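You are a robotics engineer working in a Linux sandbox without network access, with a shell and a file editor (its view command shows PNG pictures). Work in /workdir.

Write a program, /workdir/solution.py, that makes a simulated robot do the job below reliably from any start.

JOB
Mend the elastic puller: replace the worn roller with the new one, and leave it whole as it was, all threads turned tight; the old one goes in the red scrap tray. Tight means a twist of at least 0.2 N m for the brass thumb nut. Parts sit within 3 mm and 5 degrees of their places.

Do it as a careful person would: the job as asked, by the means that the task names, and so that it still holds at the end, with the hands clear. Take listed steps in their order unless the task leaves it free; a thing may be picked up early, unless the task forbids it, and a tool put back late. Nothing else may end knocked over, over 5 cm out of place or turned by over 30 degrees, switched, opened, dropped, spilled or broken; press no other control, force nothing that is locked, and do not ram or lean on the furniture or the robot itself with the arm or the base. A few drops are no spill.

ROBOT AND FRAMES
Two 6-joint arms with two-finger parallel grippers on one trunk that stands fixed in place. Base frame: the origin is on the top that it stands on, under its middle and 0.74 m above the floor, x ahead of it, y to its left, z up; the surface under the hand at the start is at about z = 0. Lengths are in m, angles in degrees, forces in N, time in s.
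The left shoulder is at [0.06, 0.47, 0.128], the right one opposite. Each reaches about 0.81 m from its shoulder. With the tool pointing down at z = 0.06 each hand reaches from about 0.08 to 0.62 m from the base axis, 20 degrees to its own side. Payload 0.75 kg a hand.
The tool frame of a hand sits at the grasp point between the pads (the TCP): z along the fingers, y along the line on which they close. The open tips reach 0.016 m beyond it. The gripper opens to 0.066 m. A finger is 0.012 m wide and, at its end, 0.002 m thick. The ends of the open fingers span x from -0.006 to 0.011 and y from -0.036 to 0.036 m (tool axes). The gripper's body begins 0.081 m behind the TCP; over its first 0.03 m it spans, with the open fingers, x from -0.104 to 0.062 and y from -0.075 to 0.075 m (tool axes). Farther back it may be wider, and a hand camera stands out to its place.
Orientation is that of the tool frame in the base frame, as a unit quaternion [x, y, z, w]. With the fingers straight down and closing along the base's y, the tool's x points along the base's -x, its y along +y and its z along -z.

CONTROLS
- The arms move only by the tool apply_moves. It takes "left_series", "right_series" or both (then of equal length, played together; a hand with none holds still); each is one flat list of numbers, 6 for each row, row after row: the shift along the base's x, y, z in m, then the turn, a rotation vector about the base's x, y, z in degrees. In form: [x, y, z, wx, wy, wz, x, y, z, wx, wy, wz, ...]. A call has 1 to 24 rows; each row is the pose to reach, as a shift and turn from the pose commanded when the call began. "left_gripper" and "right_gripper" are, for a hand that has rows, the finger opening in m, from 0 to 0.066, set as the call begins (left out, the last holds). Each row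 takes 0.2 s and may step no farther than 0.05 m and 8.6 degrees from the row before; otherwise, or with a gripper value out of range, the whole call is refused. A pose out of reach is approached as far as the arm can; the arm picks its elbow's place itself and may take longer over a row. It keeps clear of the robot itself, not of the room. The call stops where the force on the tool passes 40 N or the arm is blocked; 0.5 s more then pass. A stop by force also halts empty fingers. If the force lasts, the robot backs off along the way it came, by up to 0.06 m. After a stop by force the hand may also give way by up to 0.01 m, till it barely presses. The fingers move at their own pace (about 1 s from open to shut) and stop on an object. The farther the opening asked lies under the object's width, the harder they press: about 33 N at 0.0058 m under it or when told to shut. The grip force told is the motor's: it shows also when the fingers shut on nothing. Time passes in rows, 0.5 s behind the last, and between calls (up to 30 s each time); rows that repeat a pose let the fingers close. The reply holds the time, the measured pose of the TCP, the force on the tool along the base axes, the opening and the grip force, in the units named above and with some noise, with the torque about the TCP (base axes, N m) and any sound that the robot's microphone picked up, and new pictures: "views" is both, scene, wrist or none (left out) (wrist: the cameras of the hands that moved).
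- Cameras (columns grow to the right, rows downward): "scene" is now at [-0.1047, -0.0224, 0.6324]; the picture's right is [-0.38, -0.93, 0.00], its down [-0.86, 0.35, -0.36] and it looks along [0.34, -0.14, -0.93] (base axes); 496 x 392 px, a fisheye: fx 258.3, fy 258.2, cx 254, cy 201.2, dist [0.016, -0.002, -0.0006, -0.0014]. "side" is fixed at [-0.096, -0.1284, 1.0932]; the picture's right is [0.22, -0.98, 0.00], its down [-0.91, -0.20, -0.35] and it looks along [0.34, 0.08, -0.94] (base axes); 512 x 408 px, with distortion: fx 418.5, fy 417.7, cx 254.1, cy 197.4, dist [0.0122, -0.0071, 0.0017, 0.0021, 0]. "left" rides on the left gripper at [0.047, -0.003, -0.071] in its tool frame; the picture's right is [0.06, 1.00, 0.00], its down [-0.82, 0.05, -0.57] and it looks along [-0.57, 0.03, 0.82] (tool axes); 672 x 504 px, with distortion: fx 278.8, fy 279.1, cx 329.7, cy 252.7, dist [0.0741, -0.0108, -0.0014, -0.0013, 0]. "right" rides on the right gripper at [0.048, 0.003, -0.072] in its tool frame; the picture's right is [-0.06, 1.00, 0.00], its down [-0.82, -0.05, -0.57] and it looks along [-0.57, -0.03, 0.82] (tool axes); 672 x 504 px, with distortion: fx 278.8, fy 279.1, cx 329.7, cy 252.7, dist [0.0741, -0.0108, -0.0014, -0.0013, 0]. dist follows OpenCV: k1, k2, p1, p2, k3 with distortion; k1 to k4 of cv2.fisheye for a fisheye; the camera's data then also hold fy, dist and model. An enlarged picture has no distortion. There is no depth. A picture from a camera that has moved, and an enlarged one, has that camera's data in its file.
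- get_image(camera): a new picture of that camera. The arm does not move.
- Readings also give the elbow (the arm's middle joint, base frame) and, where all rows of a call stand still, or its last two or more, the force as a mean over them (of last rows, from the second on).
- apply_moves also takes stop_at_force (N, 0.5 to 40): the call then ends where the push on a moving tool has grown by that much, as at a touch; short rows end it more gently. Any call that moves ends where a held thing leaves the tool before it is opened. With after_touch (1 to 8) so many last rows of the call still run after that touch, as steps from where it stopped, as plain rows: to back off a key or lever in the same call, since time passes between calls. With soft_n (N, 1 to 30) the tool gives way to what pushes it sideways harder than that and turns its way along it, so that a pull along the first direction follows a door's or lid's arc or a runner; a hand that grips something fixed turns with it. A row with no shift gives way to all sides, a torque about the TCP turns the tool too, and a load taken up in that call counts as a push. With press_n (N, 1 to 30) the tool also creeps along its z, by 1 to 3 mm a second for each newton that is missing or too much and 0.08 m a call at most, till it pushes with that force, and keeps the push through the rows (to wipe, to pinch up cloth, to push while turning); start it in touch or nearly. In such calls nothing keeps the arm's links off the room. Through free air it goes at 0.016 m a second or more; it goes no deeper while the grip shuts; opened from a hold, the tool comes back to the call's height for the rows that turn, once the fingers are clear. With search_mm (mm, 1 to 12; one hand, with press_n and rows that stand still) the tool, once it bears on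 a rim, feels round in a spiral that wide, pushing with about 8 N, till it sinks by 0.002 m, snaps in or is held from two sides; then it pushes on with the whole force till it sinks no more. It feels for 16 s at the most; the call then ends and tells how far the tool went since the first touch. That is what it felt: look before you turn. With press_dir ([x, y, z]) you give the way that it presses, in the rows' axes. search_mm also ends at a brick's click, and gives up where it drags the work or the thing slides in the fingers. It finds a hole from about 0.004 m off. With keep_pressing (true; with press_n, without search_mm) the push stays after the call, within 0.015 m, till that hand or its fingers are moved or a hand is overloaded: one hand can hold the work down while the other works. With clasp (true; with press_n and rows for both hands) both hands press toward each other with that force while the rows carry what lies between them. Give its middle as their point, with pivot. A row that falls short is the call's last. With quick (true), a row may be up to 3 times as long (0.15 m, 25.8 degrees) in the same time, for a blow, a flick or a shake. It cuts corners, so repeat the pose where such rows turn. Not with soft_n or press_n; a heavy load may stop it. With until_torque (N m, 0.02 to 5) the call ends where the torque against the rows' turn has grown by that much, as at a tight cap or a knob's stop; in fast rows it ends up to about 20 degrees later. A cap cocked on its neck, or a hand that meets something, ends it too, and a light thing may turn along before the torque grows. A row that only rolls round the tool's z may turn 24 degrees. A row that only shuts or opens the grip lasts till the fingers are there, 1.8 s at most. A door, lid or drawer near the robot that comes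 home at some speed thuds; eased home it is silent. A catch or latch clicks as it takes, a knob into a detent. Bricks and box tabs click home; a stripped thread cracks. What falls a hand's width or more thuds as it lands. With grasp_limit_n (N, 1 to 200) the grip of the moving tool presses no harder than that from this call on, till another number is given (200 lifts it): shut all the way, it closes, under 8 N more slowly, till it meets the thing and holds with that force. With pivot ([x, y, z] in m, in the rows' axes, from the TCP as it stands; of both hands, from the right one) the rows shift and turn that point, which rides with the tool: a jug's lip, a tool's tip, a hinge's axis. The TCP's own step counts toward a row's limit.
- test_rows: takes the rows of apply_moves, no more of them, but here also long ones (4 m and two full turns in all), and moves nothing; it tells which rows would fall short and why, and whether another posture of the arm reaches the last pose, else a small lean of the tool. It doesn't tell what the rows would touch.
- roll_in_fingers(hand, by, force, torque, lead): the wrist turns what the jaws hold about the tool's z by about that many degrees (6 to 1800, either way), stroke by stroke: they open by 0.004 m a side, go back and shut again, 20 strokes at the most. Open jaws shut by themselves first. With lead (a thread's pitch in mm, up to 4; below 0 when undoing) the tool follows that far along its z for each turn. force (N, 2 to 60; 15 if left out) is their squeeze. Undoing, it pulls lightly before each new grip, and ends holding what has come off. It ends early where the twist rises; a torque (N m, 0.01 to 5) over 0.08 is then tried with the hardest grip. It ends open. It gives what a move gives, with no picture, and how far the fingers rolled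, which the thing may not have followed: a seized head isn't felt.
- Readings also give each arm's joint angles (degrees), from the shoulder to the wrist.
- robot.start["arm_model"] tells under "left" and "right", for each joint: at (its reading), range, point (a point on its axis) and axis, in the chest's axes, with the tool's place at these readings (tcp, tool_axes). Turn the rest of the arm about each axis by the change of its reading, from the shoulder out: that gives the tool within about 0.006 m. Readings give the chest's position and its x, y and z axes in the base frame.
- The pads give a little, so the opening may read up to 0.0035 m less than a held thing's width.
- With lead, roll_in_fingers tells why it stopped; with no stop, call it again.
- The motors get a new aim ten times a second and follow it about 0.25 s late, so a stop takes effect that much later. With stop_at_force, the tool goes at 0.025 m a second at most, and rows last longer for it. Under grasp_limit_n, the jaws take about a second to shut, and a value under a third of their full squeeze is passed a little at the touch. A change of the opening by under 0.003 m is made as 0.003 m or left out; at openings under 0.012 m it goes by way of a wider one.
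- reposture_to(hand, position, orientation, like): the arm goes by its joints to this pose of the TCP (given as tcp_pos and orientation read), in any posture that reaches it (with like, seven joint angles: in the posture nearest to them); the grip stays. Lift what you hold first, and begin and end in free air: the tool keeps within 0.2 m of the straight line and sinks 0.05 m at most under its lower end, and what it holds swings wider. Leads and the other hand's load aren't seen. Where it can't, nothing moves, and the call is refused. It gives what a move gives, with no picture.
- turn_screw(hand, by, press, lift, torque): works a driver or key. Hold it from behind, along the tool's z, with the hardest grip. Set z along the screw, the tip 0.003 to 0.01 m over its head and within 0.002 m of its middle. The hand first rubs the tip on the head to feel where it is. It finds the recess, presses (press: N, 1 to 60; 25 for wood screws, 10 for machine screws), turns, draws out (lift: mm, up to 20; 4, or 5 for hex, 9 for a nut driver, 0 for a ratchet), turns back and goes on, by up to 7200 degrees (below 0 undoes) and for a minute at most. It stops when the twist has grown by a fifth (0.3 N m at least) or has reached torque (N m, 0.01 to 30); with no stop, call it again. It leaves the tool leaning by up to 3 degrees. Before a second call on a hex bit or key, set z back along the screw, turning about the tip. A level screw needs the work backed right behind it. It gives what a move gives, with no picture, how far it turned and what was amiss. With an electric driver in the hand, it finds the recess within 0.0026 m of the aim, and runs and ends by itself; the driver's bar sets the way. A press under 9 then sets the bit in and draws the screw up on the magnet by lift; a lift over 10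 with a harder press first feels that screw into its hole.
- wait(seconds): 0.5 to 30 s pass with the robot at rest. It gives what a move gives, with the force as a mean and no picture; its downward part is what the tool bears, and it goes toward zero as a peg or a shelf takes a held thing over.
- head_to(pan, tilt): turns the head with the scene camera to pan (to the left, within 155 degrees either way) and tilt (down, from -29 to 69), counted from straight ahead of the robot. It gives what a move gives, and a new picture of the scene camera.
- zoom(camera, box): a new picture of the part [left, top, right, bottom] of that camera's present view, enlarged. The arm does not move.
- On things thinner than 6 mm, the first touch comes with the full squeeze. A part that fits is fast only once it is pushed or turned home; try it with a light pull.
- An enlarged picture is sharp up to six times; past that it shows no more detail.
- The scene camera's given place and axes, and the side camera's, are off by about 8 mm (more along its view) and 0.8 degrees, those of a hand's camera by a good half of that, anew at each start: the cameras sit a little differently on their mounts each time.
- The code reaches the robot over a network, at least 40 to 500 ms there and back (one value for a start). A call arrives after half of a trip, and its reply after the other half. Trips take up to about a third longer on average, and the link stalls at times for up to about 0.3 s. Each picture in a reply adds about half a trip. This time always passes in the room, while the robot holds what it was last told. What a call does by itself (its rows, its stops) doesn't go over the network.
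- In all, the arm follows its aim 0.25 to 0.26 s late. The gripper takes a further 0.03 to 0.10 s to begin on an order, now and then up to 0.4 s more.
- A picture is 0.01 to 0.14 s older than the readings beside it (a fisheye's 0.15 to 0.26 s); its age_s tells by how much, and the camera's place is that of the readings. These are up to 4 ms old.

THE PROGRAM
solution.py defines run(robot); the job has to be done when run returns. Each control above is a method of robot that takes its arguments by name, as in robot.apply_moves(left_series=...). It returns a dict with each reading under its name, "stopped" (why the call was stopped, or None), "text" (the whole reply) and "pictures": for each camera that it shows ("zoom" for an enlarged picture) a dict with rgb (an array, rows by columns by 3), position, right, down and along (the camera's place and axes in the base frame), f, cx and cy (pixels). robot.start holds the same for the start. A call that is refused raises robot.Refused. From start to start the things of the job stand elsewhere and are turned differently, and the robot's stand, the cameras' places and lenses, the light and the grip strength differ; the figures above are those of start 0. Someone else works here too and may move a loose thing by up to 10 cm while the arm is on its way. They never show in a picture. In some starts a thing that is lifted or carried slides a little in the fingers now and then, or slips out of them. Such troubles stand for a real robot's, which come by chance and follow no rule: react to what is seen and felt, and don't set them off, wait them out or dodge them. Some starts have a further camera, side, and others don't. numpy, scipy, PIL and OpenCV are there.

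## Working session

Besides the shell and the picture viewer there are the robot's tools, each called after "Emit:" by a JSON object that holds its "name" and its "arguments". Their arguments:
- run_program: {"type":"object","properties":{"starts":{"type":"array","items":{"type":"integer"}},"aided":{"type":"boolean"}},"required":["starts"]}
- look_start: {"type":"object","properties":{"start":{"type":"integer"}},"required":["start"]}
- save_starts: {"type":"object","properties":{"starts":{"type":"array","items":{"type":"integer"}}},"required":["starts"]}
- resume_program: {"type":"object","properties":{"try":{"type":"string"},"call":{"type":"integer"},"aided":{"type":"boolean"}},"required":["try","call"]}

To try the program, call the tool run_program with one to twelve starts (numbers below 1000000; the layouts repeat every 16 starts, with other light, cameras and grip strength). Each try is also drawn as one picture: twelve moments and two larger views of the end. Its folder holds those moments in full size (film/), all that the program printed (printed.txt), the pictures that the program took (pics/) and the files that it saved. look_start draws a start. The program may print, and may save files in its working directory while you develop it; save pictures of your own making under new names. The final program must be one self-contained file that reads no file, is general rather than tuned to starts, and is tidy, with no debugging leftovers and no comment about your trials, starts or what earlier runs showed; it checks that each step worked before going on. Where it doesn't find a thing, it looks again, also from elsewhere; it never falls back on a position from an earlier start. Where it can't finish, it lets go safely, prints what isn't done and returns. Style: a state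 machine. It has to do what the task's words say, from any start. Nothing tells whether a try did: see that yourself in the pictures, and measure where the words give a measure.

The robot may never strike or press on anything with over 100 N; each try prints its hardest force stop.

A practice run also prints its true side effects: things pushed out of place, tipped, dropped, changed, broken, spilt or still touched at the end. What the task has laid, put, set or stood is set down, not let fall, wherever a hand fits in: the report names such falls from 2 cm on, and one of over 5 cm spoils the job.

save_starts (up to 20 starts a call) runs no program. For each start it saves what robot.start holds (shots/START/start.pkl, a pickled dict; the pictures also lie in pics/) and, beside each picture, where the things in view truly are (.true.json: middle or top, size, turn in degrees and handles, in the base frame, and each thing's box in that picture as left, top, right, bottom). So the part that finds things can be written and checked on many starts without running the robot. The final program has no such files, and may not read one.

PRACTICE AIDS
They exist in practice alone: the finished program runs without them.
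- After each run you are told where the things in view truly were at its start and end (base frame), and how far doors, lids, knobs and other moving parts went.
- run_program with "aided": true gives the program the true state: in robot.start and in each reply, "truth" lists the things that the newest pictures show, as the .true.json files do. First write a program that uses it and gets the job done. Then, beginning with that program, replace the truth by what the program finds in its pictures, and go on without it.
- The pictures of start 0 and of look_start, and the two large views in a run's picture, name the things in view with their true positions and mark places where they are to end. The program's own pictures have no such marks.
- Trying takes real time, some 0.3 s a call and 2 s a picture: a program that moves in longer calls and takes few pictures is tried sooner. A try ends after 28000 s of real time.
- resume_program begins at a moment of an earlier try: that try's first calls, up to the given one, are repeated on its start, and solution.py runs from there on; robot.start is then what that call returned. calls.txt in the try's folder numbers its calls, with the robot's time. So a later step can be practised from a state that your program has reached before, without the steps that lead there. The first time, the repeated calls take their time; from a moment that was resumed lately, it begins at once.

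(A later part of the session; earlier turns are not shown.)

```bash
cd /workdir; sed -n 1,330p src/60_job.py
```

```text
# ---------------------------------------------------------------- the job

def noise_at(point, shift=0.15, turn=0.04):
    """Scatter of the world's pose as the camera sees it, from a hand that is at this point."""
    lever = np.eye(6)
    lever[:3, 3:] = np.cross(np.eye(3), point)
    return lever @ np.linalg.inv(spread(shift, turn)) @ lever.T


def at_height(frame, z):
    return raised(frame, z - frame[2, 3])


class Job:
    """A state machine: each state does one step, checks it, and returns the next state."""

    PATIENCE = 20
    CRUISE = 182.0
    STROKE = 150.0
    TWIST = 0.35
    SEATED = 2.0
    LEFT_REST = np.array([0.30, 0.47, 0.33])
    HEAD_TURNS = [(-20, 62), (5, 55), (-45, 55), (-20, 42)]
    CALIBRATION_POSES = [(0, 0, 205, 60), (0, -60, 190, 100), (0, 40, 190, 0), (0, 0, 185, -50), (0, 0, 180, 180)]
    STATIONS = [[(150, -190, 0), (220, -80, 0), (320, -130, 0), (410, -220, 0), (330, -330, 90), (200, -260, 90), (260, -90, 90)],
                [(190, -60, 90), (300, -110, 140), (400, -200, 140), (420, -380, 90), (270, -330, 0), (170, -230, -60), (200, -90, -60)]]

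    def __init__(self, robot):
        self.robot, self.hand, self.scene = robot, Hand(robot), Scene()
        self.wheel, *self.nuts, self.bridge, self.flange, self.worn, self.new = self.scene.parts
        self.order = [self.new, self.flange, self.bridge, *self.nuts, self.wheel]
        self.part, self.hold, self.grasped = None, None, None
        self.guesses, self.calibrated, self.setbacks = [], False, 0
        self.state = self.park_left_arm

    def run(self):
        while self.state:
            self.step()

    def step(self):
        try:
            self.state = self.state()
        except (Setback, np.linalg.LinAlgError) as setback:
            print(f"{self.state.__name__}: {setback}")
            self.setbacks += 1
            if self.state in (self.give_up, self.withdraw):
                self.state = self.report
            else:
                self.state = self.recover if self.setbacks <= self.PATIENCE else self.give_up

    # ------------------------------------------------------------ looking

    def look(self, radius=0, motions=spins([0])):
        """Takes a picture from the hand and refines the calibration on the puller, if that is in view."""
        hand, calibration = self.hand, self.hand.calibration
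        view = hand.look()
        tool = inv(calibration.seat())
        view.fingers = [(finger_bulk(hand.width), tool, 1.5)]
        view.covers = view.fingers + ([] if self.hold is None else [(self.part.shape, tool @ self.hold, 2.0)])

        def world(errors):
            return inv(calibration.tool(hand.joints, errors) @ calibration.seat(errors))

        noise, puller = noise_at(hand.tool[:3, 3]), self.scene.puller()
        guess, prior = calibration.expect(world, noise)
        if radius:
            view.fit = search(view, puller, guess, prior, radius, view.covers, 4, motions)
        else:
            view.fit = Fit(view, puller, guess, prior, view.covers)
        if view.fit.share > 0.6 and view.fit.count > 80:
            calibration.learn(world, view.fit, noise)
        view.camera = hand.tool @ calibration.seat()
        return view

    def look_at_fingers(self):
        """Finds how the camera sits on the hand."""
        hand, calibration = self.hand, self.hand.calibration
        view, shape, noise = hand.look(), finger_shape(hand.width), np.linalg.inv(spread(0.1, 0.1))

        def tool(errors):
            return inv(calibration.seat(errors))

        guess, prior = calibration.expect(tool, noise)
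        fit = Fit(view, shape, guess, prior, (), (5, 3, 2, 1.5), strongest_shift(view, shape, guess, 18, 1.5))
        if fit.share > 0.85:
            calibration.learn(tool, fit, noise)
        return fit.share > 0.85

    def look_at_held(self):
        """Measures how the part sits in the fingers, where it may have slid or swung about the line between the pads."""
        view, part, seat = self.look(), self.part, self.hand.calibration.seat()
        guess, axes = inv(seat) @ self.grasped, np.kron(np.eye(2), self.grasped[:3, :3])
        fit = search(view, part.shape, guess, spread((1.5, 1.5, 0.5), (0.5, 0.5, 3)), 8, view.fingers)
        slides = [axes.T @ np.r_[0, 0, z, 0, swing * DEG, 0] for z in (-4, 0, 4, 8) for swing in range(-24, 25, 6)]
        slid = search(view, part.shape, guess, axes.T @ spread((8, 0.7, 8), (0.7, 15, 3)) @ axes, 45, view.fingers, 4, slides)
        if slid.count > 1.1 * fit.count + 4:
            fit, self.grasped = slid, seat @ slid.seen
        if fit.share < 0.5 or not self.hand.holds():
            raise Setback(f"the {part.name} was not seen in the fingers")
        self.hold = seat @ fit.seen
        view.held = fit, slid
        return view

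    def sight(self, thing, view, radius):
        """Finds a loose thing anew near the place where it was."""
        seen, fit = self.scene.locate(thing, view, thing.pose, (5, 5, 0.7), radius, spin=45 if thing.period == 90 else 6)
        if fit.share < 0.55:
            thing.pose = None
            raise Setback(f"the {thing.name} is not where it was")
        thing.pose = upright(*seen[:2, 3], thing.pose[2, 3], yaw_of(seen))

    def look_at_pin(self, part):
        """Notes whether a part is on its pin and how high it sits there, from two sides if need be."""
        for yaw in (40, 140):
            self.travel(hand_down(*part.home[:2, 3], 185, yaw))
            lift = self.scene.lift_of(part, self.look(8))
            if lift is not None:
                break
        part.fitted, part.lift = lift is not None, max(lift or 0.0, 0.0)
        part.fast = part.fast and part.fitted and part.lift < self.SEATED

    # ------------------------------------------------------------ planning

    def room(self, tool, part):
        """How clear of everything else the open hand is at this pose and on its way up from it."""
        if not self.hand.reaches(tool):
            return -99.0
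        points = carry(tool, hand_points(part.opening))
        return self.scene.clearance(np.vstack([points + UP * rise for rise in (0, 8, 20, 40, 70, 110)]), part)

    def roomiest(self, tools, rooms, least):
        """The number of the tool pose with the most room and the least turning; None if it has less than `least`."""
        turns = np.array([abs(self.hand.last_joint(tool) - 30) for tool in tools])
        best = np.argmax(np.minimum(rooms, 12) - 0.02 * turns)
        return best if rooms[best] > least else None

    def plan_grasp(self, part, place):
        """The tool pose for gripping a part at a place. The new roller's grip must also leave room on the puller."""
        yaws = yaw_of(place) + (np.array([-90, 90]) if part is self.bridge else np.arange(-180, 180, 15))
        tools = [hand_down(*place[:2, 3], place[2, 3] + part.grasp[1], yaw) @ pose((-part.grasp[0], 0, 0)) for yaw in yaws]
        rooms = [self.room(tool, part) for tool in tools]
        if part is self.new:
            later = [max(self.room(part.home @ upright(0, 0, 0, yaw) @ inv(place) @ tool, part) for yaw in range(0, 360, 90))
                     for tool in tools[:6]]
            rooms = np.minimum(rooms, 2 * np.tile(later, 4))
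        best = self.roomiest(tools, rooms, 2.5)
        if best is None:
            raise Setback(f"there is no room to grip the {part.name}")
        return tools[best]

    def plan_placing(self, place, period, least):
        """The pose for the held part at a place, turned so that the hand has room; None if it has none."""
        places = [place @ upright(0, 0, 0, yaw) for yaw in range(0, 360, period or 15)]
        tools = [place @ inv(self.hold) for place in places]
        best = self.roomiest(tools, [self.room(tool, self.part) for tool in tools], least)
        return None if best is None else places[best]

    def sits_well(self):
        """Whether the held part can be fitted as it is held. A nut has to lie on the wrist's axis."""
        part, hold = self.part, self.hold
        lean, depth = 180 - tilt_of(hold), hold[2, 3] - part.grasp[1]
        if part in self.nuts:
            return lean < 2.0 and abs(hold[0, 3]) < 1.8 and -3 < depth < 5
        return lean < 6.0 and abs(hold[0, 3] - part.grasp[0]) < 6 and -2 < depth < 6

    # ------------------------------------------------------------ moving

    def travel(self, goal, height=CRUISE):
        """Goes up, across and down. Near the mast the hand does not turn."""
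        mast, corners = self.hand.calibration.base()[:2, 3], []
        for end in (self.hand.tool, goal):
            top = at_height(end, max(height, end[2, 3]))
            out = top[:2, 3] - mast
            corners.append([top, pose((*(mast + out * max(1, 200 / norm(out))), top[2, 3]), top[:3, :3])])
        self.hand.glide(*corners[0], *corners[1][::-1], goal, step=35)

    def rise(self, height=CRUISE - 10):
        self.hand.glide(at_height(self.hand.tool, max(height, self.hand.tool[2, 3])), step=8)

    def slide(self, goal, leg=8.0):
        """Moves along a pin or towards a surface in short legs, wiggling where it is held up; tells whether it arrived."""
        hand, lead = self.hand, 0.0
        begin, end = hand.tool[2, 3], goal[2, 3]
        for z in np.linspace(begin, end, int(np.ceil(abs(end - begin) / leg)) + 1)[1:]:
            for wiggle in (0, 0, 1.5, 3, 6):
                hand.glide(at_height(goal, z + lead), step=4, free=False)
                if wiggle:
                    hand.shake(wiggle * DEG)
                lag = z - hand.tool[2, 3]
                if abs(lag) < 3:
                    break
                lead = np.clip(lead + 0.6 * lag, -4, 4)
            else:
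                return False
        return True

    def close_on(self, part, place):
        """Shuts the fingers and checks by their opening that the part is between them."""
        hand = self.hand
        hand.grip(0)
        if not -4.5 < hand.width - part.width < 1.5:
            raise Setback(f"the fingers missed the {part.name}")
        self.hold = inv(hand.tool) @ place
        self.hold[1, 3] = 0
        self.grasped = self.hold

    def let_go(self):
        self.hold = None
        self.hand.grip(self.part.opening)

    def underside(self):
        return (self.hand.tool @ self.hold)[2, 3]

    def comes_along(self):
        """Pulls lightly at the gripped part and tells whether it is free."""
        hand = self.hand
        aim, tool = hand.aim, hand.tool
        for pull in (7, 10):
            hand.send([aim + hand.calibration.joints(raised(tool, pull), hand.joints) - hand.joints] * 2)
            rise = hand.tool[2, 3] - tool[2, 3]
            if rise > 2.0:
                return True
            if rise < 1.3:
                break
        hand.send([aim])
        return False

    def pull_wheel(self):
        hand = self.hand
        begin = hand.tool
        for rise in range(6, 40, 3):
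            hand.glide(raised(begin, rise), step=5, free=False)
            if hand.tool[2, 3] > begin[2, 3] + 6:
                return
        raise Setback("the hand wheel does not come off")

    def press(self, goal, most):
        """Aims ever deeper below a pose until something snaps, the hand passes that pose or it pushes with `most` N."""
        hand, snapped = self.hand, False
        for depth in range(0, 45, 2):
            whole = hand.drive(hand.route([raised(goal, -depth)], 5), free=False)
            snapped = hand.heard("snap")
            if snapped or not whole or hand.push > most or hand.tool[2, 3] < goal[2, 3] - 2.5:
                break
        hand.glide(hand.tool, free=False)
        return snapped

    def grip_nut(self, angle):
        """Turns the open hand to this angle of its last joint, centres it round the nut on its stud and grips it."""
        hand, part = self.hand, self.part
        place = raised(part.home, part.lift)
        hand.roll(angle)
        hand.go(hand_down(*place[:2, 3], place[2, 3] + part.grasp[1], yaw_of(hand.tool)), 0.5, 0.8, step=8)
        self.close_on(part, place)

    def unscrew(self):
        hand, part = self.hand, self.part
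        for _ in range(16):
            self.grip_nut(self.STROKE)
            hand.roll(-self.STROKE)
            part.lift = min(part.lift + STROKE_LEAD, STUD_TOP - part.home[2, 3])
            if self.comes_along():
                return
            self.let_go()
        raise Setback(f"the {part.name} does not come off")

    def turn_home(self, drags):
        """Turns the gripped nut in short steps until it is tight or the stroke is used up; gives the highest twist.

        `drags` collects the readings of the wrist's friction alone.
        """
        hand, twist, past = self.hand, 0.0, 0
        while hand.aim[5] < self.STROKE * DEG and twist < self.TWIST and past < 10:
            hand.roll(hand.aim[5] / DEG + (3 if past else 10))
            reading = hand.twist - np.median(drags)
            if reading > 0.08 or twist > 0.15:
                twist, past = max(twist, reading), past + 1
            else:
                past = 0
                drags.append(hand.twist)
        return twist

    def line_up(self, place):
        """Brings the held part's hole just over its pin."""
        hand, part = self.hand, self.part
        for height, leeway in ((10, 1.5), (2.5, 0.35)):
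            self.look_at_held()
            if not self.sits_well():
                raise Setback(f"the {part.name} has slid in the fingers")
            over = at_height(place, part.pin_top + height)
            hand.go(over @ inv(self.hold), leeway, 2 * leeway, 0.6, self.hold[:3, 3], step=8, tries=20)

    def dip(self, depth):
        """Lowers the lined-up part to this depth under the top of its pin, with as little sway as can be."""
        sink = self.underside() - self.part.pin_top + depth
        self.hand.nudge(np.r_[0, 0, -sink, 0, 0, 0], [0.15, 0.15, 1, 3 * DEG, 3 * DEG, DEG], self.hold[:3, 3], free=False)

    # ------------------------------------------------------------ states: finding things

    def park_left_arm(self):
        """The left hand is not needed; it waits on its own side."""
        place = np.array(self.hand.reply["left_tcp_pos"])
        if place[1] < 0.35:
            way = self.LEFT_REST - place
            rows = [[*way[:2] * share, way[2] * min(1, 4 * share), 0, 0, 0] for share in np.linspace(0, 1, 25)[1:]]
            reply = self.hand.call("apply_moves", left_series=np.ravel(rows).tolist())
            if reply["left_tcp_pos"][1] < 0.35:
                raise Setback("the left hand did not get out of the way")
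        return self.find_puller

    def find_puller(self):
        """Looks for the puller from the head."""
        for pan, tilt in self.HEAD_TURNS:
            if self.guesses:
                break
            picture = self.hand.call("head_to", pan=pan + 3 * (self.setbacks % 4), tilt=tilt)["pictures"]["scene"]
            self.guesses = puller_guesses(View(picture), self.scene.puller())
        if not self.guesses:
            self.hand.glide(self.hand.calibration.base() @ hand_down(300, -470, 320, 0))
            raise Setback("the puller was not found")
        return self.calibrate

    def calibrate(self):
        """Looks at the puller from several sides, to learn where the hand truly is."""
        hand, scene = self.hand, self.scene
        hand.calibration = Calibration(hand.chain, hand.calibration.told_seat, inv(self.guesses.pop(0)))
        hand.take_aim()
        hand.settle()
        self.travel(hand_down(-30, -20, 290, 0), 310)
        fingers = self.look_at_fingers()
```

```bash
cd /workdir; sed -n 331,640p src/60_job.py; cat dev/hooks.py; cat dev/anom.py
```

```text
        view = self.look(70, spins(range(-15, 16, 3)))
        for place in self.CALIBRATION_POSES:
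            if view.fit.share < 0.58:
                raise Setback("the puller was not recognised from close by")
            hand.glide(hand_down(*place))
            view = self.look(20)
        if not (self.look_at_fingers() or fingers):
            raise Setback("the fingers were not recognised")
        base = hand.calibration.base()
        scene.robot = Shape().cylinder(55, 0, 700, *base[:2, 3]).cylinder(95, 0, 220, *carry(base, hand.chain.points[1])[:2])
        self.calibrated = True
        return self.survey

    def survey(self):
        """Looks over the bench from high up, maps it and finds what lies about."""
        hand, scene, views = self.hand, self.scene, []
        if self.hold is None:
            hand.grip(WIDE_OPEN)
        wanted = [scene.tray] + [part for part in scene.parts[::-1] if not part.fitted and not self.carries(part)]
        for stations in self.STATIONS:
            for x, y, yaw in stations:
                self.travel(hand.calibration.base() @ hand_down(x, y, 305, yaw), 305)
                views.append(self.look(8))
            missing = scene.find(wanted, views)
            if not missing:
                return self.choose
        raise Setback(f"the {missing[0].name} was not found")

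    def carries(self, part):
        return self.hold is not None and part is self.part

    def choose(self):
        """Picks the next step from what is known of the parts."""
        scene = self.scene
        if scene.tray.pose is None or any(not part.fitted and part.pose is None and not self.carries(part) for part in scene.parts):
            return self.survey
        scrapped = not self.worn.fitted and not self.carries(self.worn) and scene.in_tray(self.worn.pose, 12)
        due = next((part for part in self.order if not part.fast), None) if scrapped else None
        if self.hold is not None:
            return self.put_on if self.part is due and self.sits_well() else self.set_down
        if self.worn.fitted:
            self.part = next(part for part in scene.parts if part.fitted)
            return self.take_off
        if scrapped and due is None:
            return self.inspect
        self.part = due or self.worn
        if not self.part.fitted:
            return self.pick_up
        return self.tighten if due in self.nuts else self.press_wheel if due is self.wheel else self.take_off

    # ------------------------------------------------------------ states: taking apart

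    def take_off(self):
        hand, part = self.hand, self.part
        place = raised(part.home, part.lift)
        grasp = self.plan_grasp(part, place)
        self.travel(at_height(grasp, 175))
        hand.grip(part.opening)
        self.look()
        part.fast = False
        if part in self.nuts:
            self.unscrew()
        else:
            hand.go(grasp, 0.7, 0.8, step=8)
            self.close_on(part, place)
        clear = at_height(hand.tool, part.pin_top + 10 + part.grasp[1])
        if part is self.wheel:
            self.pull_wheel()
        if not self.slide(clear):
            raise Setback(f"the {part.name} does not come off")
        part.fitted = False
        self.rise()
        self.look_at_held()
        return self.choose

    def check_spot(self, place):
        """Looks at the held part and at where it is to go, and gives that place as it is now."""
        scene, view = self.scene, self.look_at_held()
        if self.part is self.worn:
            before = scene.tray.pose
            self.sight(scene.tray, view, 15)
            return pose((scene.tray.pose - before)[:3, 3]) @ place
        if not scene.is_clear(view, self.part, place):
            raise Setback(f"something lies where the {self.part.name} was to go")
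        return place

    def set_down(self):
        """Sets the held part down: the worn roller in the tray, any other on a free spot of the bench."""
        hand, scene, part = self.hand, self.scene, self.part
        spots = scene.tray_places() if part is self.worn else scene.parking_places(part)[:400:5]
        plans = (self.plan_placing(spot, part.period if part is self.bridge else 0, 4.0) for spot in spots)
        place = next((plan for plan in plans if plan is not None), None)
        if place is None:
            scene.tray.pose = None
            raise Setback(f"there is no room to set the {part.name} down")
        self.travel(raised(place, 130) @ inv(self.hold))
        place = self.check_spot(place)
        hand.glide(raised(place, 40) @ inv(self.hold))
        place = self.check_spot(place)
        hand.go(raised(place, 10) @ inv(self.hold), 1.5, 1.0, 1.0, step=10)
        if not self.slide(raised(place, -1) @ inv(self.hold), 12):
            raise Setback(f"the {part.name} met something on its way down")
        self.let_go()
        part.pose = place
        hand.glide(raised(hand.tool, 42), step=10)
        self.sight(part, self.look(), 15)
        return self.choose

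    # ------------------------------------------------------------ states: putting together

    def pick_up(self):
        hand, part = self.hand, self.part
        self.travel(raised(self.plan_grasp(part, part.pose), 50))
        hand.grip(part.opening)
        self.sight(part, self.look(), 25)
        grasp = self.plan_grasp(part, part.pose)
        above = at_height(grasp, part.pose[2, 3] + part.height + TIP + 6)
        hand.glide(at_height(grasp, hand.tool[2, 3]), above, step=10)
        before = part.pose
        self.sight(part, self.look(), 10)
        shift = part.pose @ inv(before) if part is self.bridge else pose((part.pose - before)[:3, 3])
        hand.go(raised(shift @ grasp, 1), 0.7, 0.8, step=6)
        place, part.pose = part.pose, None
        self.close_on(part, place)
        hand.glide(raised(hand.tool, 25), step=8)
        self.look_at_held()
        return self.choose

    def put_on(self):
        hand, part = self.hand, self.part
        if part in self.nuts:
            place = part.home @ upright(0, 0, 0, self.STROKE + hand.last_joint(part.home @ inv(self.hold)))
        else:
            place = self.plan_placing(part.home, part.period, 1.0)
        if place is None:
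            return self.set_down
        self.travel(at_height(place, part.pin_top + 22) @ inv(self.hold))
        self.line_up(place)
        if part in self.nuts:
            return self.screw_on
        self.dip(5)
        if part is self.wheel:
            return self.snap_on
        if not self.slide(raised(place, -1.5) @ inv(self.hold)):
            raise Setback(f"the {part.name} stuck on its way down")
        self.let_go()
        part.fitted = True
        self.rise()
        lift = self.scene.lift_of(part, self.look())
        if lift is None or lift > self.SEATED:
            raise Setback(f"the {part.name} is not seen in its place")
        part.lift, part.fast = 0.0, True
        return self.choose

    def screw_on(self):
        """Sets the held nut on its stud and turns it until its thread has caught."""
        hand, part = self.hand, self.part
        self.dip(3)
        hand.roll(self.STROKE, until_torque=0.25)
        if self.comes_along():
            raise Setback(f"the thread of the {part.name} did not catch")
        self.let_go()
        part.fitted, part.lift = True, 6.4
        return self.tighten

    def tighten(self):
        """Runs a nut down its stud stroke by stroke, and turns it tight."""
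        hand, part = self.hand, self.part
        if norm(hand.tool[:2, 3] - part.home[:2, 3]) > 4 or hand.tool[2, 3] > 160:
            self.travel(hand_down(*part.home[:2, 3], 175, 60))
            hand.grip(part.opening)
            self.look()
            hand.roll(-self.STROKE)
        drags = []
        for angle in (-7, -4, -1):
            hand.roll(angle - self.STROKE)
            drags.append(abs(hand.twist))
        for _ in range(13):
            self.grip_nut(-self.STROKE)
            twist = 0.0
            if part.lift > 1.5:
                hand.roll(self.STROKE, until_torque=0.25)
                drags.append(hand.twist)
            else:
                twist = self.turn_home(drags)
            part.lift = max(0.0, part.lift - STROKE_LEAD)
            self.let_go()
            if twist > 0.28:
                self.rise()
                lift = self.scene.lift_of(part, self.look())
                if lift is None or lift > self.SEATED:
                    raise Setback(f"the {part.name} is not seen in its place")
                part.lift, part.fast = 0.0, True
                return self.choose
        raise Setback(f"the {part.name} does not get tight")

    def snap_on(self):
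        """Pushes the held wheel down its shaft until it snaps on."""
        hand, part = self.hand, self.part
        seated = part.home @ upright(0, 0, 0, yaw_of(hand.tool @ self.hold)) @ inv(self.hold)
        if not self.slide(raised(seated, 3)):
            raise Setback(f"the {part.name} did not go onto the shaft")
        snapped = self.press(seated, 30)
        self.let_go()
        part.fitted, part.lift, part.fast = True, 0.0, snapped
        self.rise()
        return self.choose

    def press_wheel(self):
        """Presses a wheel that lies loose on its shaft home with the fingertips, and tries it with a light pull."""
        hand, part = self.hand, self.part
        grasp = self.plan_grasp(part, part.home)
        top = at_height(grasp, PULLER_TOP + TIP) @ pose((part.grasp[0] - 3.7, 0, 0))
        self.travel(at_height(top, 175))
        self.look()
        hand.grip(6)
        hand.go(raised(top, 5), 0.7, 1.0, step=6)
        part.fast = self.press(top, 38)
        self.rise()
        if not part.fast:
            hand.grip(part.opening)
            hand.go(grasp, 0.7, 0.8, step=8)
            self.close_on(part, part.home)
            if self.comes_along():
                raise Setback(f"the {part.name} did not snap on")
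            self.let_go()
            part.fast = True
            self.rise()
        return self.choose

    # ------------------------------------------------------------ states: trouble, and the end

    def free_hand(self):
        """Gets the hand into free air. It keeps a part that comes along, and lets go of anything else."""
        hand, part = self.hand, self.part
        if hand.holds() and self.hold is not None and (self.underside() > part.pin_top + 3 or self.comes_along()):
            part.fitted, part.fast, part.pose = False, False, None
            self.slide(at_height(hand.tool, max(hand.tool[2, 3] + 1, min(hand.tool[2, 3] + 70, self.CRUISE - 10))))
        elif part is not None:
            self.let_go()
        self.rise()
        hand.take_aim()
        hand.settle()

    def recover(self):
        """After a setback: frees the hand and finds out where the part in question is now."""
        if not self.calibrated:
            return self.park_left_arm
        self.free_hand()
        if self.hold is not None:
            self.look_at_held()
        elif self.part is not None:
            if self.part is not self.worn or not self.new.fitted:
                self.look_at_pin(self.part)
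            self.part.pose = None
        return self.choose

    def inspect(self):
        """Checks that the parts on top sit in their places and that the worn roller lies in the tray."""
        scene = self.scene
        for self.part in (self.bridge, *self.nuts, self.wheel):
            self.look_at_pin(self.part)
            if not self.part.fast:
                raise Setback(f"the {self.part.name} is not in its place")
        self.part = None
        self.travel(self.plan_look(self.worn.pose))
        view = self.look()
        self.sight(scene.tray, view, 15)
        self.sight(self.worn, view, 15)
        return self.withdraw if scene.in_tray(self.worn.pose, 12) else self.choose

    def plan_look(self, place):
        tools = [hand_down(*place[:2, 3], 130, yaw) for yaw in range(-180, 180, 30)]
        best = self.roomiest(tools, [self.room(tool, self.worn) for tool in tools], 4.0)
        if best is None:
            raise Setback("there is no room to look into the tray")
        return tools[best]

    def give_up(self):
        """Puts down what the hand still holds."""
        if not self.calibrated:
            return self.report
        self.free_hand()
        if self.hold is not None:
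            self.set_down()
        return self.withdraw

    def withdraw(self):
        self.travel(self.hand.calibration.base() @ hand_down(280, -330, 305, 0), 305)
        return self.report

    def report(self):
        undone = [f"the {part.name} is not fast in its place" for part in self.order if not part.fast]
        if self.worn.fitted or self.worn.pose is None or not self.scene.in_tray(self.worn.pose):
            undone.append("the worn roller is not in the scrap tray")
        print("Not done: " + "; ".join(undone) + "." if undone else "The puller is mended.")


def run(robot):
    Job(robot).run()


# ======== dev hooks
import pickle,os,sys,traceback,time
np.set_printoptions(linewidth=220,precision=2,suppress=True)
class Counted:
    def __init__(s,r,n=0): s._r=r;s.n=n;s.start=r.start;s.Refused=r.Refused
    def __getattr__(s,k):
        f=getattr(s._r,k)
        def g(**a):
            s.n+=1;r=f(**a)
            ex=[l for l in r['text'].split('\n') if l.startswith(('heard','stop'))]
            if ex or r['stopped']: print('  !call',s.n,k,ex,r['stopped'])
            return r
        return g
def wrap_method(cls,name,after):
    f=getattr(cls,name)
    def g(s,*a,**k):
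        r=f(s,*a,**k);after(s,r,*a,**k);return r
    g.__name__=name;setattr(cls,name,g)
DEV={}
def F(h): return 'F%s T%.2f w%.1f g%.0f'%(np.array(h.reply['right_ft_force']),h.reply['right_torque'][2],h.width,h.reply['right_finger_force'])
def _look(j,v,*a,**k):
    h=j.hand;n=j.robot.n;c=h.calibration
    cv2.imwrite(f'v{n:03d}.png',v.rgb[:,:,::-1])
    pickle.dump(dict(lens=dict(f=v.focal[0],fy=v.focal[1],cx=v.centre[0],cy=v.centre[1],dist=v.dist),tool=h.tool,seat=c.seat(),width=h.width,base=c.base(),seen=v.fit.seen,hold=j.hold,grasped=j.grasped,part=j.part and j.part.name,fitted=[p.fitted for p in j.scene.parts],poses=[p.pose for p in j.scene.parts+[j.scene.tray]],tint=j.scene.tint),open(f'v{n:03d}.pkl','wb'))
    print('  look',n,'%.2f n%d'%(v.fit.share,v.fit.count),'res',(inv(v.fit.seen)@inv(c.seat())-h.tool)[:3,3],'at',h.tool[:3,3],'yaw %.0f'%yaw_of(h.tool))
wrap_method(Job,'look',_look)
wrap_method(Job,'look_at_held',lambda j,v,*a: print('  held %.2f'%v.held[0].share,j.hold[:3,3],'vs grasp',motion_to(j.grasped,j.hold)/[1,1,1,DEG,DEG,DEG],'w%.1f'%j.hand.width,'n %d/%d lean %.1f'%(v.held[0].count,v.held[1].count,180-tilt_of(j.hold)),'\n  * SLID' if v.held[0] is v.held[1] else ''))
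wrap_method(Scene,'lift_of',lambda s,r,p,v: print('  lift',p.name,r))
wrap_method(Job,'slide',lambda j,r,g,*a: print('  slide',r,'miss',(j.hand.tool-g)[:3,3],F(j.hand)))
wrap_method(Job,'dip',lambda j,r,d: print('  dip %.1f'%d,(j.hand.tool@j.hold)[:3,3],F(j.hand)))
wrap_method(Job,'line_up',lambda j,r,*a: print('  lined',(j.hand.tool@j.hold)[:3,3],'tilt %.1f'%tilt_of(j.hand.tool@j.hold),F(j.hand)))
wrap_method(Job,'close_on',lambda j,r,*a: print('  grip',j.hand.tool[:3,3],F(j.hand)))
wrap_method(Job,'comes_along',lambda j,r,*a: print('  along',r,j.hand.tool[:3,3],F(j.hand)))
wrap_method(Job,'survey',lambda j,r: print('  found',[(t.name,t.pose[:3,3].round(),round(yaw_of(t.pose))) for t in j.scene.loose()]))
wrap_method(Job,'calibrate',lambda j,r: print('  cal',j.hand.calibration.errors/Calibration.UNITS,j.hand.bias/DEG,j.hand.band/DEG))
wrap_method(Job,'turn_home',lambda j,r,d: print('  turn_home %.2f drag %.2f j6 %.0f'%(r,np.median(d),j.hand.joints[5]/DEG),j.hand.tool[:3,3],F(j.hand)))
wrap_method(Hand,'shake',lambda h,r,wiggle=0: print('  shake %.1f'%(wiggle/DEG),h.tool[:3,3],F(h)))
wrap_method(Hand,'drive',lambda h,r,*a,**k: abs(h.push)>7 and print('  push',h.tool[:3,3],F(h)))
_locate=Scene.locate
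def locate(s,thing,view,guess,shift,radius,**k):
    p,f=_locate(s,thing,view,guess,shift,radius,**k)
    if np.max(shift)!=8: print('  locate',thing.name,'%.2f n%d'%(f.share,f.count),p[:3,3],'d',(p-guess)[:3,3],'yaw %.1f'%yaw_of(p))
    return p,f
Scene.locate=locate
_go=Hand.go
def go(h,goal,*a,**k):
    n=h.robot.n;r=_go(h,goal,*a,**k)
    if not r or h.robot.n-n>10: print('  go',r,h.robot.n-n,(h.tool-goal)[:3,3])
    return r
Hand.go=go
def checkpoint(j):
    r=j.robot;st=j.state;j.robot=j.hand.robot=None;j.state=st.__name__;rep=j.hand.reply;j.hand.reply=None;b=j.scene.built;j.scene.built={}
    class P(pickle.Pickler):
        def persistent_id(s,o): return o.__name__ if isinstance(o,type) and globals().get(o.__name__) is o and o.__module__==Job.__module__ else None
        def reducer_override(s,o):
            if type(o).__module__==Job.__module__ and not isinstance(o,type) and hasattr(o,'__dict__') and not callable(o): return (object.__new__,(type(o),),o.__dict__)
            return NotImplemented
    with open(f'c{r.n:04d}.pkl','wb') as f: P(f).dump(j)
    j.robot=j.hand.robot=r;j.state=st;j.hand.reply=rep;j.scene.built=b
def restore(robot,run,n):
    class U(pickle.Unpickler):
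        def persistent_load(s,k): return globals()[k]
    j=U(open(f'/workdir/runs/{run}/c{n:04d}.pkl','rb')).load()
    j.robot=j.hand.robot=Counted(robot,n);j.state=getattr(j,j.state);j.hand.reply=robot.start
    return j
def run(robot):
    out=sys.stdout;sys.stdout=open('log.txt','w',buffering=1)
    try:
        j=restore(robot,*RESUME) if RESUME else Job(Counted(robot))
        if 'patch' in globals(): patch(j)
        t=time.time()
        while j.state:
            checkpoint(j);print('==',j.robot.n,j.state.__name__,j.part and j.part.name,'t=%.0f real %.0f'%(j.hand.reply['clock'],time.time()-t))
            if j.state.__name__ in STOP: break
            j.step()
        print('== END',j.robot.n,'setbacks',j.setbacks)
    except Exception: traceback.print_exc(file=sys.stdout);print('CRASH',traceback.format_exc()[-300:],file=out)
    finally: sys.stdout=out
import sys,re,glob,numpy as np
# prints only unusual lines of the logs
for run in sys.argv[1:]:
  for f in sorted(glob.glob(f'/workdir/runs/{run}*/log.txt')):
    print('####',f.split('/')[-2]);state=''
    for l in open(f):
        l=l.rstrip();v=[float(x) for x in re.findall(r'-?\d+\.?\d*',l)]
        show=False
        if l.startswith('== END'): print('  ',l,state[state.find('t='):])
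        elif l.startswith('=='): state=l
        elif l.startswith('  held'): show=v[0]<0.6 or max(map(abs,v[4:7]))>1.3 or max(map(abs,v[7:10]))>1.5
        elif l.startswith('  locate'): show=v[0]<0.62 or max(map(abs,v[5:8]))>3.5
        elif l.startswith('  slide False'): show=True
        elif l.startswith('  go False'): show=max(map(abs,v[1:3]))>0.9 or abs(v[3])>2
        elif l.startswith('  !call'): show='pop' not in l and 'snap' not in l
        elif l.startswith('  turn_home'): show=0<v[0]<0.33
        elif l.startswith('  shake'): show=v[0]>2
        elif not l.startswith('  '): show=True
        elif l.startswith('  *'): show=True
        if show: print('  ',state[3:state.find('t=')],'|',l[:170])
```

```bash
cd /workdir; python3 dev/anom.py 022 | cut -c1-200; ls runs/022_start24 | grep -v '^[cv][0-9]'
```

```text
#### 022_start17
   409 put_on bridge  |   held 0.85 [ 3.8   0.03 22.24] vs grasp [-0.04 -0.57 -2.82 -0.11  0.03 -0.17] w25.6 n 130/133 lean 0.3
   409 put_on bridge  |   held 0.93 [ 3.76  0.05 22.35] vs grasp [-0.07 -0.53 -2.94 -0.07  0.07 -0.14] w25.6 n 143/146 lean 0.3
   757 report None  | The puller is mended.
   == END 757 setbacks 0 t=1612 real 1816
#### 022_start19
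   336 set_down worn roller  |   locate scrap tray 0.89 n70 [  33.16 -196.34   -2.44] d [-2.24 -3.78 -2.44] yaw 67.3
   793 inspect hand wheel  |   locate scrap tray 1.00 n95 [  33.41 -193.64   -3.98] d [-1.47  2.03 -3.98] yaw 67.2
   804 report None  | The puller is mended.
   == END 804 setbacks 0 t=1449 real 1598
#### 022_start20
   158 take_off left thumb nut  |   go False 13 [1.59 0.9  0.98]
   388 put_on new roller  |   held 0.99 [ 1.62 -0.12 29.47] vs grasp [ 0.47 -0.13 -0.45  0.04 -0.22  4.71] w38.2 n 201/201 lean 0.2
   388 put_on new roller  |   held 0.98 [ 1.61 -0.12 29.5 ] vs grasp [ 0.47 -0.13 -0.48  0.05 -0.19  4.71] w38.2 n 198/198 lean 0.2
   388 put_on new roller  |   shake 3.0 [  2.13   0.38 105.72] F[-1.4 -2.5 -1.2] T0.12 w38.2 g32
   388 put_on new roller  |   shake 6.0 [  2.14   0.28 106.63] F[4.9 5.7 1.6] T0.09 w38.2 g32
   485 pick_up right thumb nut  |   go False 13 [-1.61  0.91 -0.02]
   624 pick_up left thumb nut  |   locate left thumb nut 0.01 n1 [ -25.66 -135.26   -0.03] d [-0.71  3.07 -0.03] yaw 27.9
   624 pick_up left thumb nut  | pick_up: the left thumb nut is not where it was
   856 report None  | The puller is mended.
   == END 856 setbacks 1 t=1609 real 1787
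#### 022_start21
   332 set_down worn roller  |   locate scrap tray 0.54 n45 [-180.5   -54.54    0.02] d [-10.67  -3.92   0.02] yaw 108.3
   332 set_down worn roller  | set_down: the scrap tray is not where it was
   381 put_on new roller  |   shake 3.0 [  1.82   0.47 106.22] F[ 2.3  2.5 -0.1] T0.08 w38.4 g33
   403 pick_up flange  |   held 0.54 [ 2.94 -0.26 18.21] vs grasp [0.29 0.09 0.33 0.09 0.29 0.01] w44.4 n 63/63 lean 0.3
   431 pick_up bridge  |   locate bridge 0.04 n8 [ -23.58 -197.2    -0.03] d [ 1.12  0.55 -0.03] yaw -90.1
   431 pick_up bridge  | pick_up: the bridge is not where it was
   822 report None  | The puller is mended.
   == END 822 setbacks 2 t=1437 real 1692
#### 022_start22
   460 pick_up right thumb nut  |   locate right thumb nut 0.03 n4 [-139.7    -8.03    0.09] d [15.77 -3.36  0.09] yaw 166.2
   460 pick_up right thumb nut  | pick_up: the right thumb nut is not where it was
   764 pick_up hand wheel  |   held 0.58 [ 1.35  0.06 18.69] vs grasp [ 0.06 -0.06 -0.2  -0.47  0.06 -0.  ] w28.3 n 76/84 lean 0.6
   780 put_on hand wheel  |   held 0.57 [ 1.4   0.12 18.58] vs grasp [ 0.12 -0.01 -0.09 -0.47  0.04  0.  ] w28.3 n 74/79 lean 0.6
   780 put_on hand wheel  |   held 0.59 [ 1.5   0.13 18.51] vs grasp [ 0.13  0.09 -0.02 -0.4   0.04  0.  ] w28.3 n 78/75 lean 0.6
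   804 inspect hand wheel  |   locate scrap tray 0.95 n98 [-104.4   -98.41   -3.57] d [-1.11  0.55 -3.57] yaw -89.5
   815 report None  | The puller is mended.
   == END 815 setbacks 1 t=1458 real 1665
#### 022_start23
   47 set_down hand wheel  |   locate hand wheel 0.56 n88 [-94.69  18.05   0.16] d [1.31 0.05 0.16] yaw 105.1
   154 take_off left thumb nut  |   go False 13 [0.58 1.22 1.63]
   389 pick_up flange  |   locate flange 0.05 n4 [86.16 11.05  0.18] d [ 1.23 16.75  0.18] yaw 0.0
   389 pick_up flange  | pick_up: the flange is not where it was
   805 report None  | The puller is mended.
   == END 805 setbacks 1 t=1390 real 1550
#### 022_start24
   392 pick_up flange  |   locate flange 0.06 n5 [-148.72   -9.11    0.18] d [18.29 -4.21  0.18] yaw 15.2
   392 pick_up flange  | pick_up: the flange is not where it was
   454 pick_up bridge  |   !call 468 apply_moves ['stopped in row 5 (right hand): the held thing left the tool; the commanded pose is now the measured one'] stopped in row 5 (right hand): the hel
   454 pick_up bridge  | pick_up: a move was stopped: stopped in row 5 (right hand): the held thing left the tool; the commanded pose is now the measured one
   823 pick_up hand wheel  | pick_up: there is no room to grip the hand wheel
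   848 pick_up hand wheel  |   locate hand wheel 0.60 n100 [-94.82  -6.96   0.02] d [ 0.47 -1.42  0.02] yaw 0.0
   848 pick_up hand wheel  |   go False 13 [-1.36  0.88  0.29]
   904 report None  | The puller is mended.
   == END 904 setbacks 3 t=1652 real 1843
#### 022_start25
   365 set_down worn roller  |   held 0.82 [ 2.26 -0.03 27.85] vs grasp [-0.51 -0.03 -0.32  0.07  0.66  4.02] w38.4 n 148/155 lean 0.7
   365 set_down worn roller  |   held 0.88 [ 2.36 -0.14 27.73] vs grasp [-0.61 -0.14 -0.19 -0.16  0.77  3.57] w38.4 n 159/160 lean 0.8
   787 report None  | The puller is mended.
   == END 787 setbacks 0 t=1444 real 1592
#### 022_start27
   355 put_on new roller  |   shake 3.0 [  1.99   1.81 107.65] F[ 0.3 -2.5 -1.1] T0.11 w38.5 g33
   783 report None  | The puller is mended.
   == END 783 setbacks 0 t=1577 real 1754
#### 022_start28
   271 take_off bridge  |   !call 284 apply_moves ['stopped in row 5 (right hand): the held thing left the tool; the commanded pose is now the measured one'] stopped in row 5 (right hand): the hel
   271 take_off bridge  | take_off: a move was stopped: stopped in row 5 (right hand): the held thing left the tool; the commanded pose is now the measured one
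   339 take_off worn roller  |   held 0.97 [ 2.58 -0.13 29.34] vs grasp [-0.35 -0.13 -0.66  0.1   1.04  3.16] w38.2 n 174/177 lean 1.0
   374 set_down worn roller  |   held 0.91 [ 2.56 -0.08 29.31] vs grasp [-0.34 -0.08 -0.64  0.22  0.96  2.98] w38.2 n 164/166 lean 0.9
   374 set_down worn roller  |   held 0.91 [ 2.63 -0.18 29.1 ] vs grasp [-0.41 -0.18 -0.42  0.05  0.87  3.55] w38.2 n 164/165 lean 0.8
   384 pick_up new roller  |   go False 13 [-0.01  1.08 -0.11]
   832 report None  | The puller is mended.
   == END 832 setbacks 1 t=1521 real 1672
#### 022_start29
   588 screw_on left thumb nut  | screw_on: the thread of the left thumb nut did not catch
   593 recover left thumb nut  |   * SLID
   621 put_on left thumb nut  |   * SLID
   621 put_on left thumb nut  | put_on: the left thumb nut has slid in the fingers
   774 pick_up hand wheel  |   * SLID
   783 put_on hand wheel  |   held 0.59 [ 0.74  0.14 16.63] vs grasp [ 0.04 -0.07  0.15 -0.06 -0.17  0.  ] w27.8 n 87/84 lean 2.3
   816 report None  | The puller is mended.
   == END 816 setbacks 2 t=1496 real 1712
#### 022_start30
   590 pick_up left thumb nut  |   locate left thumb nut 0.04 n4 [-149.57   20.64    0.04] d [  5.3  -10.09   0.04] yaw 118.2
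   590 pick_up left thumb nut  | pick_up: the left thumb nut is not where it was
   814 report None  | The puller is mended.
   == END 814 setbacks 1 t=1488 real 1659
calls.txt
film
film.png
log.txt
pics
printed.txt
solution.py
```

```bash
cd /workdir; cat dev/lib.py; cat dev/sub.py; ls dev
```

```text
import sys,pickle,glob
for f in ['src/10_geometry.py','src/20_models.py','src/30_vision.py','src/40_arm.py','src/50_scene.py','dev/bundle.py','dev/viz.py']:
    exec(compile(open('/workdir/'+f).read(),f,'exec'))
np.set_printoptions(linewidth=200,precision=2,suppress=True)
def load(run,n):
    d=pickle.load(open(f'/workdir/runs/{run}/v{n:03d}.pkl','rb'))
    rgb=cv2.imread(f'/workdir/runs/{run}/v{n:03d}.png')[:,:,::-1].copy()
    d['view']=View(dict(rgb=rgb,position=[0,0,0],right=[1,0,0],down=[0,1,0],along=[0,0,1],**d['lens']));return d
def sub(p,*pairs):
    p='/workdir/'+p
    s=open(p).read()
    for a,b in pairs:
        assert s.count(a)==1,(p,a,s.count(a))
        s=s.replace(a,b)
    open(p,'w').write(s)
anom.py
b1.py
b2.py
bundle.py
c1.py
c2.py
c3.py
f1.py
f2.py
fing.py
g3.py
hooks.py
items.pkl
k1.py
k2.py
kin0.py
l1.py
lib.py
m1.py
m2.py
m3.py
m4.py
m5.py
quiet.py
r1.py
s1.py
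src_022
sub.py
t1.py
t1a.py
t2a.py
t2b.py
viz.py
w1.py
w2.py
x1.py
x2.py
```

```bash
cd /workdir; grep -n -A22 '== 454' runs/022_start24/log.txt | cut -c1-190; echo; grep -n -A26 '== 271' runs/022_start28/log.txt | cut -c1-190; sed -n '466,469p' runs/022_start24/calls.txt | cut -c1-700; sed -n '282,285p' runs/022_start28/calls.txt | cut -c1-700
```

```text
214:== 454 choose flange t=864 real 943
215:== 454 pick_up bridge t=864 real 943
216-  look 457 0.46 n11 res [ 0.18 -0.23 -0.16] at [ -17.81 -210.88   69.67] yaw 0
217-  locate bridge 1.00 n163 [ -23.03 -210.06    0.19] d [-0.66  0.17  0.19] yaw -89.8
218-  look 459 0.00 n0 res [-0. -0.  0.] at [ -20.79 -209.03   33.32] yaw 0
219-  locate bridge 0.98 n126 [ -22.98 -209.92    0.29] d [0.04 0.14 0.29] yaw -89.8
220-  grip [ -20.46 -209.32   19.14] F[ 2.   1.8 -0.8] T-0.06 w25.7 g33
221-  !call 468 apply_moves ['stopped in row 5 (right hand): the held thing left the tool; the commanded pose is now the measured one'] stopped in row 5 (right hand): the held thing left the
222-pick_up: a move was stopped: stopped in row 5 (right hand): the held thing left the tool; the commanded pose is now the measured one
223-== 468 recover bridge t=888 real 964
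224-  shake 0.0 [ -21.09 -210.7   171.94] F[-3.2 -0.5 -2.5] T-0.04 w38.1 g0
225-  look 474 0.83 n493 res [-0.12  0.11  0.05] at [  0.91   0.06 181.75] yaw 40
226-  lift bridge None
227-  look 476 0.84 n577 res [ 0.05  0.13 -0.17] at [ -0.64   0.24 184.25] yaw 140
228-  lift bridge None
229-== 476 choose bridge t=907 real 982
230-== 476 survey bridge t=907 real 982
231-  look 480 0.93 n920 res [-0.04 -0.03  0.01] at [-199.1   -74.65  307.88] yaw 1
232-  look 482 0.92 n921 res [ 0.05 -0.12  0.19] at [-130.62   38.2   302.52] yaw 1
233-  look 484 0.84 n747 res [ 0.12  0.23 -0.02] at [-29.08 -10.87 301.18] yaw 1
234-  look 486 0.79 n289 res [0.2  0.14 0.13] at [  60.04 -100.91  305.28] yaw 1
235-  look 489 0.85 n604 res [0.18 0.09 0.08] at [ -19.16 -209.19  307.52] yaw 91
236-  look 491 0.81 n361 res [-0.08  0.04  0.21] at [-148.06 -143.3   307.32] yaw 91
237-  look 493 0.83 n568 res [ 0.06 -0.26  0.05] at [-91.61  30.27 296.79] yaw 91

104:== 271 choose left thumb nut t=550 real 629
105:== 271 take_off bridge t=550 real 629
106-  look 275 0.88 n494 res [ 0.15 -0.04 -0.15] at [ -2.95   5.28 171.65] yaw 90
107-  grip [ -0.1    3.09 124.14] F[-0.4  1.9 -0.7] T0.00 w25.6 g33
108-  !call 284 apply_moves ['stopped in row 5 (right hand): the held thing left the tool; the commanded pose is now the measured one'] stopped in row 5 (right hand): the held thing left the
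109-take_off: a move was stopped: stopped in row 5 (right hand): the held thing left the tool; the commanded pose is now the measured one
110-== 284 recover bridge t=577 real 650
111-  shake 0.0 [ -0.19   4.77 170.93] F[-0.6 -0.2 -1.8] T0.01 w38.0 g0
112-  look 290 0.81 n500 res [ 0.02  0.08 -0.11] at [ -0.69  -0.22 184.26] yaw 40
113-  lift bridge -0.17375807977978752
114-== 290 choose bridge t=588 real 658
115-== 290 take_off bridge t=588 real 658
116-  look 293 0.89 n491 res [ 0.11 -0.04 -0.12] at [  0.01   5.08 175.94] yaw 90
117-  grip [  0.24   2.78 123.97] F[-0.4  0.  -0.6] T0.01 w25.6 g33
118-  slide True miss [ 0.57  0.05 -1.28] F[ 2.6  2.8 -1.1] T0.01 w25.6 g33
119-  look 305 0.88 n82 res [ 0.04 -0.03  0.04] at [  0.46   2.47 171.57] yaw 90
120-  held 0.95 [ 2.67 -0.18 18.05] vs grasp [ 0.18  0.12 -0.08 -0.07 -0.03  0.21] w25.6 n 125/125 lean 0.1 
121-== 305 choose bridge t=614 real 682
122-== 305 set_down bridge t=614 real 682
123-  look 307 0.68 n91 res [ 0.06 -0.21  0.03] at [ -20.36 -209.86  149.39] yaw 0
124-  held 0.98 [ 2.66 -0.15 18.05] vs grasp [ 0.15  0.13 -0.08  0.04 -0.    0.24] w25.6 n 130/130 lean 0.0 
125-  look 309 0.66 n11 res [-0.03 -0.3  -0.27] at [ -21.43 -210.17   58.41] yaw 0
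126-  held 0.98 [ 2.66 -0.16 18.06] vs grasp [ 0.15  0.13 -0.09 -0.02 -0.01  0.24] w25.6 n 131/131 lean 0.1 
127-  slide True miss [-0.2  -0.32  0.96] F[ 1.  -0.3  1.8] T0.04 w25.6 g33
128-  look 314 0.59 n17 res [-0.27 -0.2  -0.2 ] at [ -20.64 -209.76   61.47] yaw 0
129-  locate bridge 1.00 n190 [ -24.04 -210.1    -0.18] d [-0.04 -0.1  -0.18] yaw -89.9
130-== 314 choose bridge t=632 real 702
131-== 314 take_off flange t=632 real 702
466 884.6 s apply_moves
467 886.1 s apply_moves
468 888.0 s apply_moves
469 889.9 s apply_moves
282 572.8 s apply_moves
283 574.8 s apply_moves
284 576.6 s apply_moves
285 578.6 s apply_moves
```

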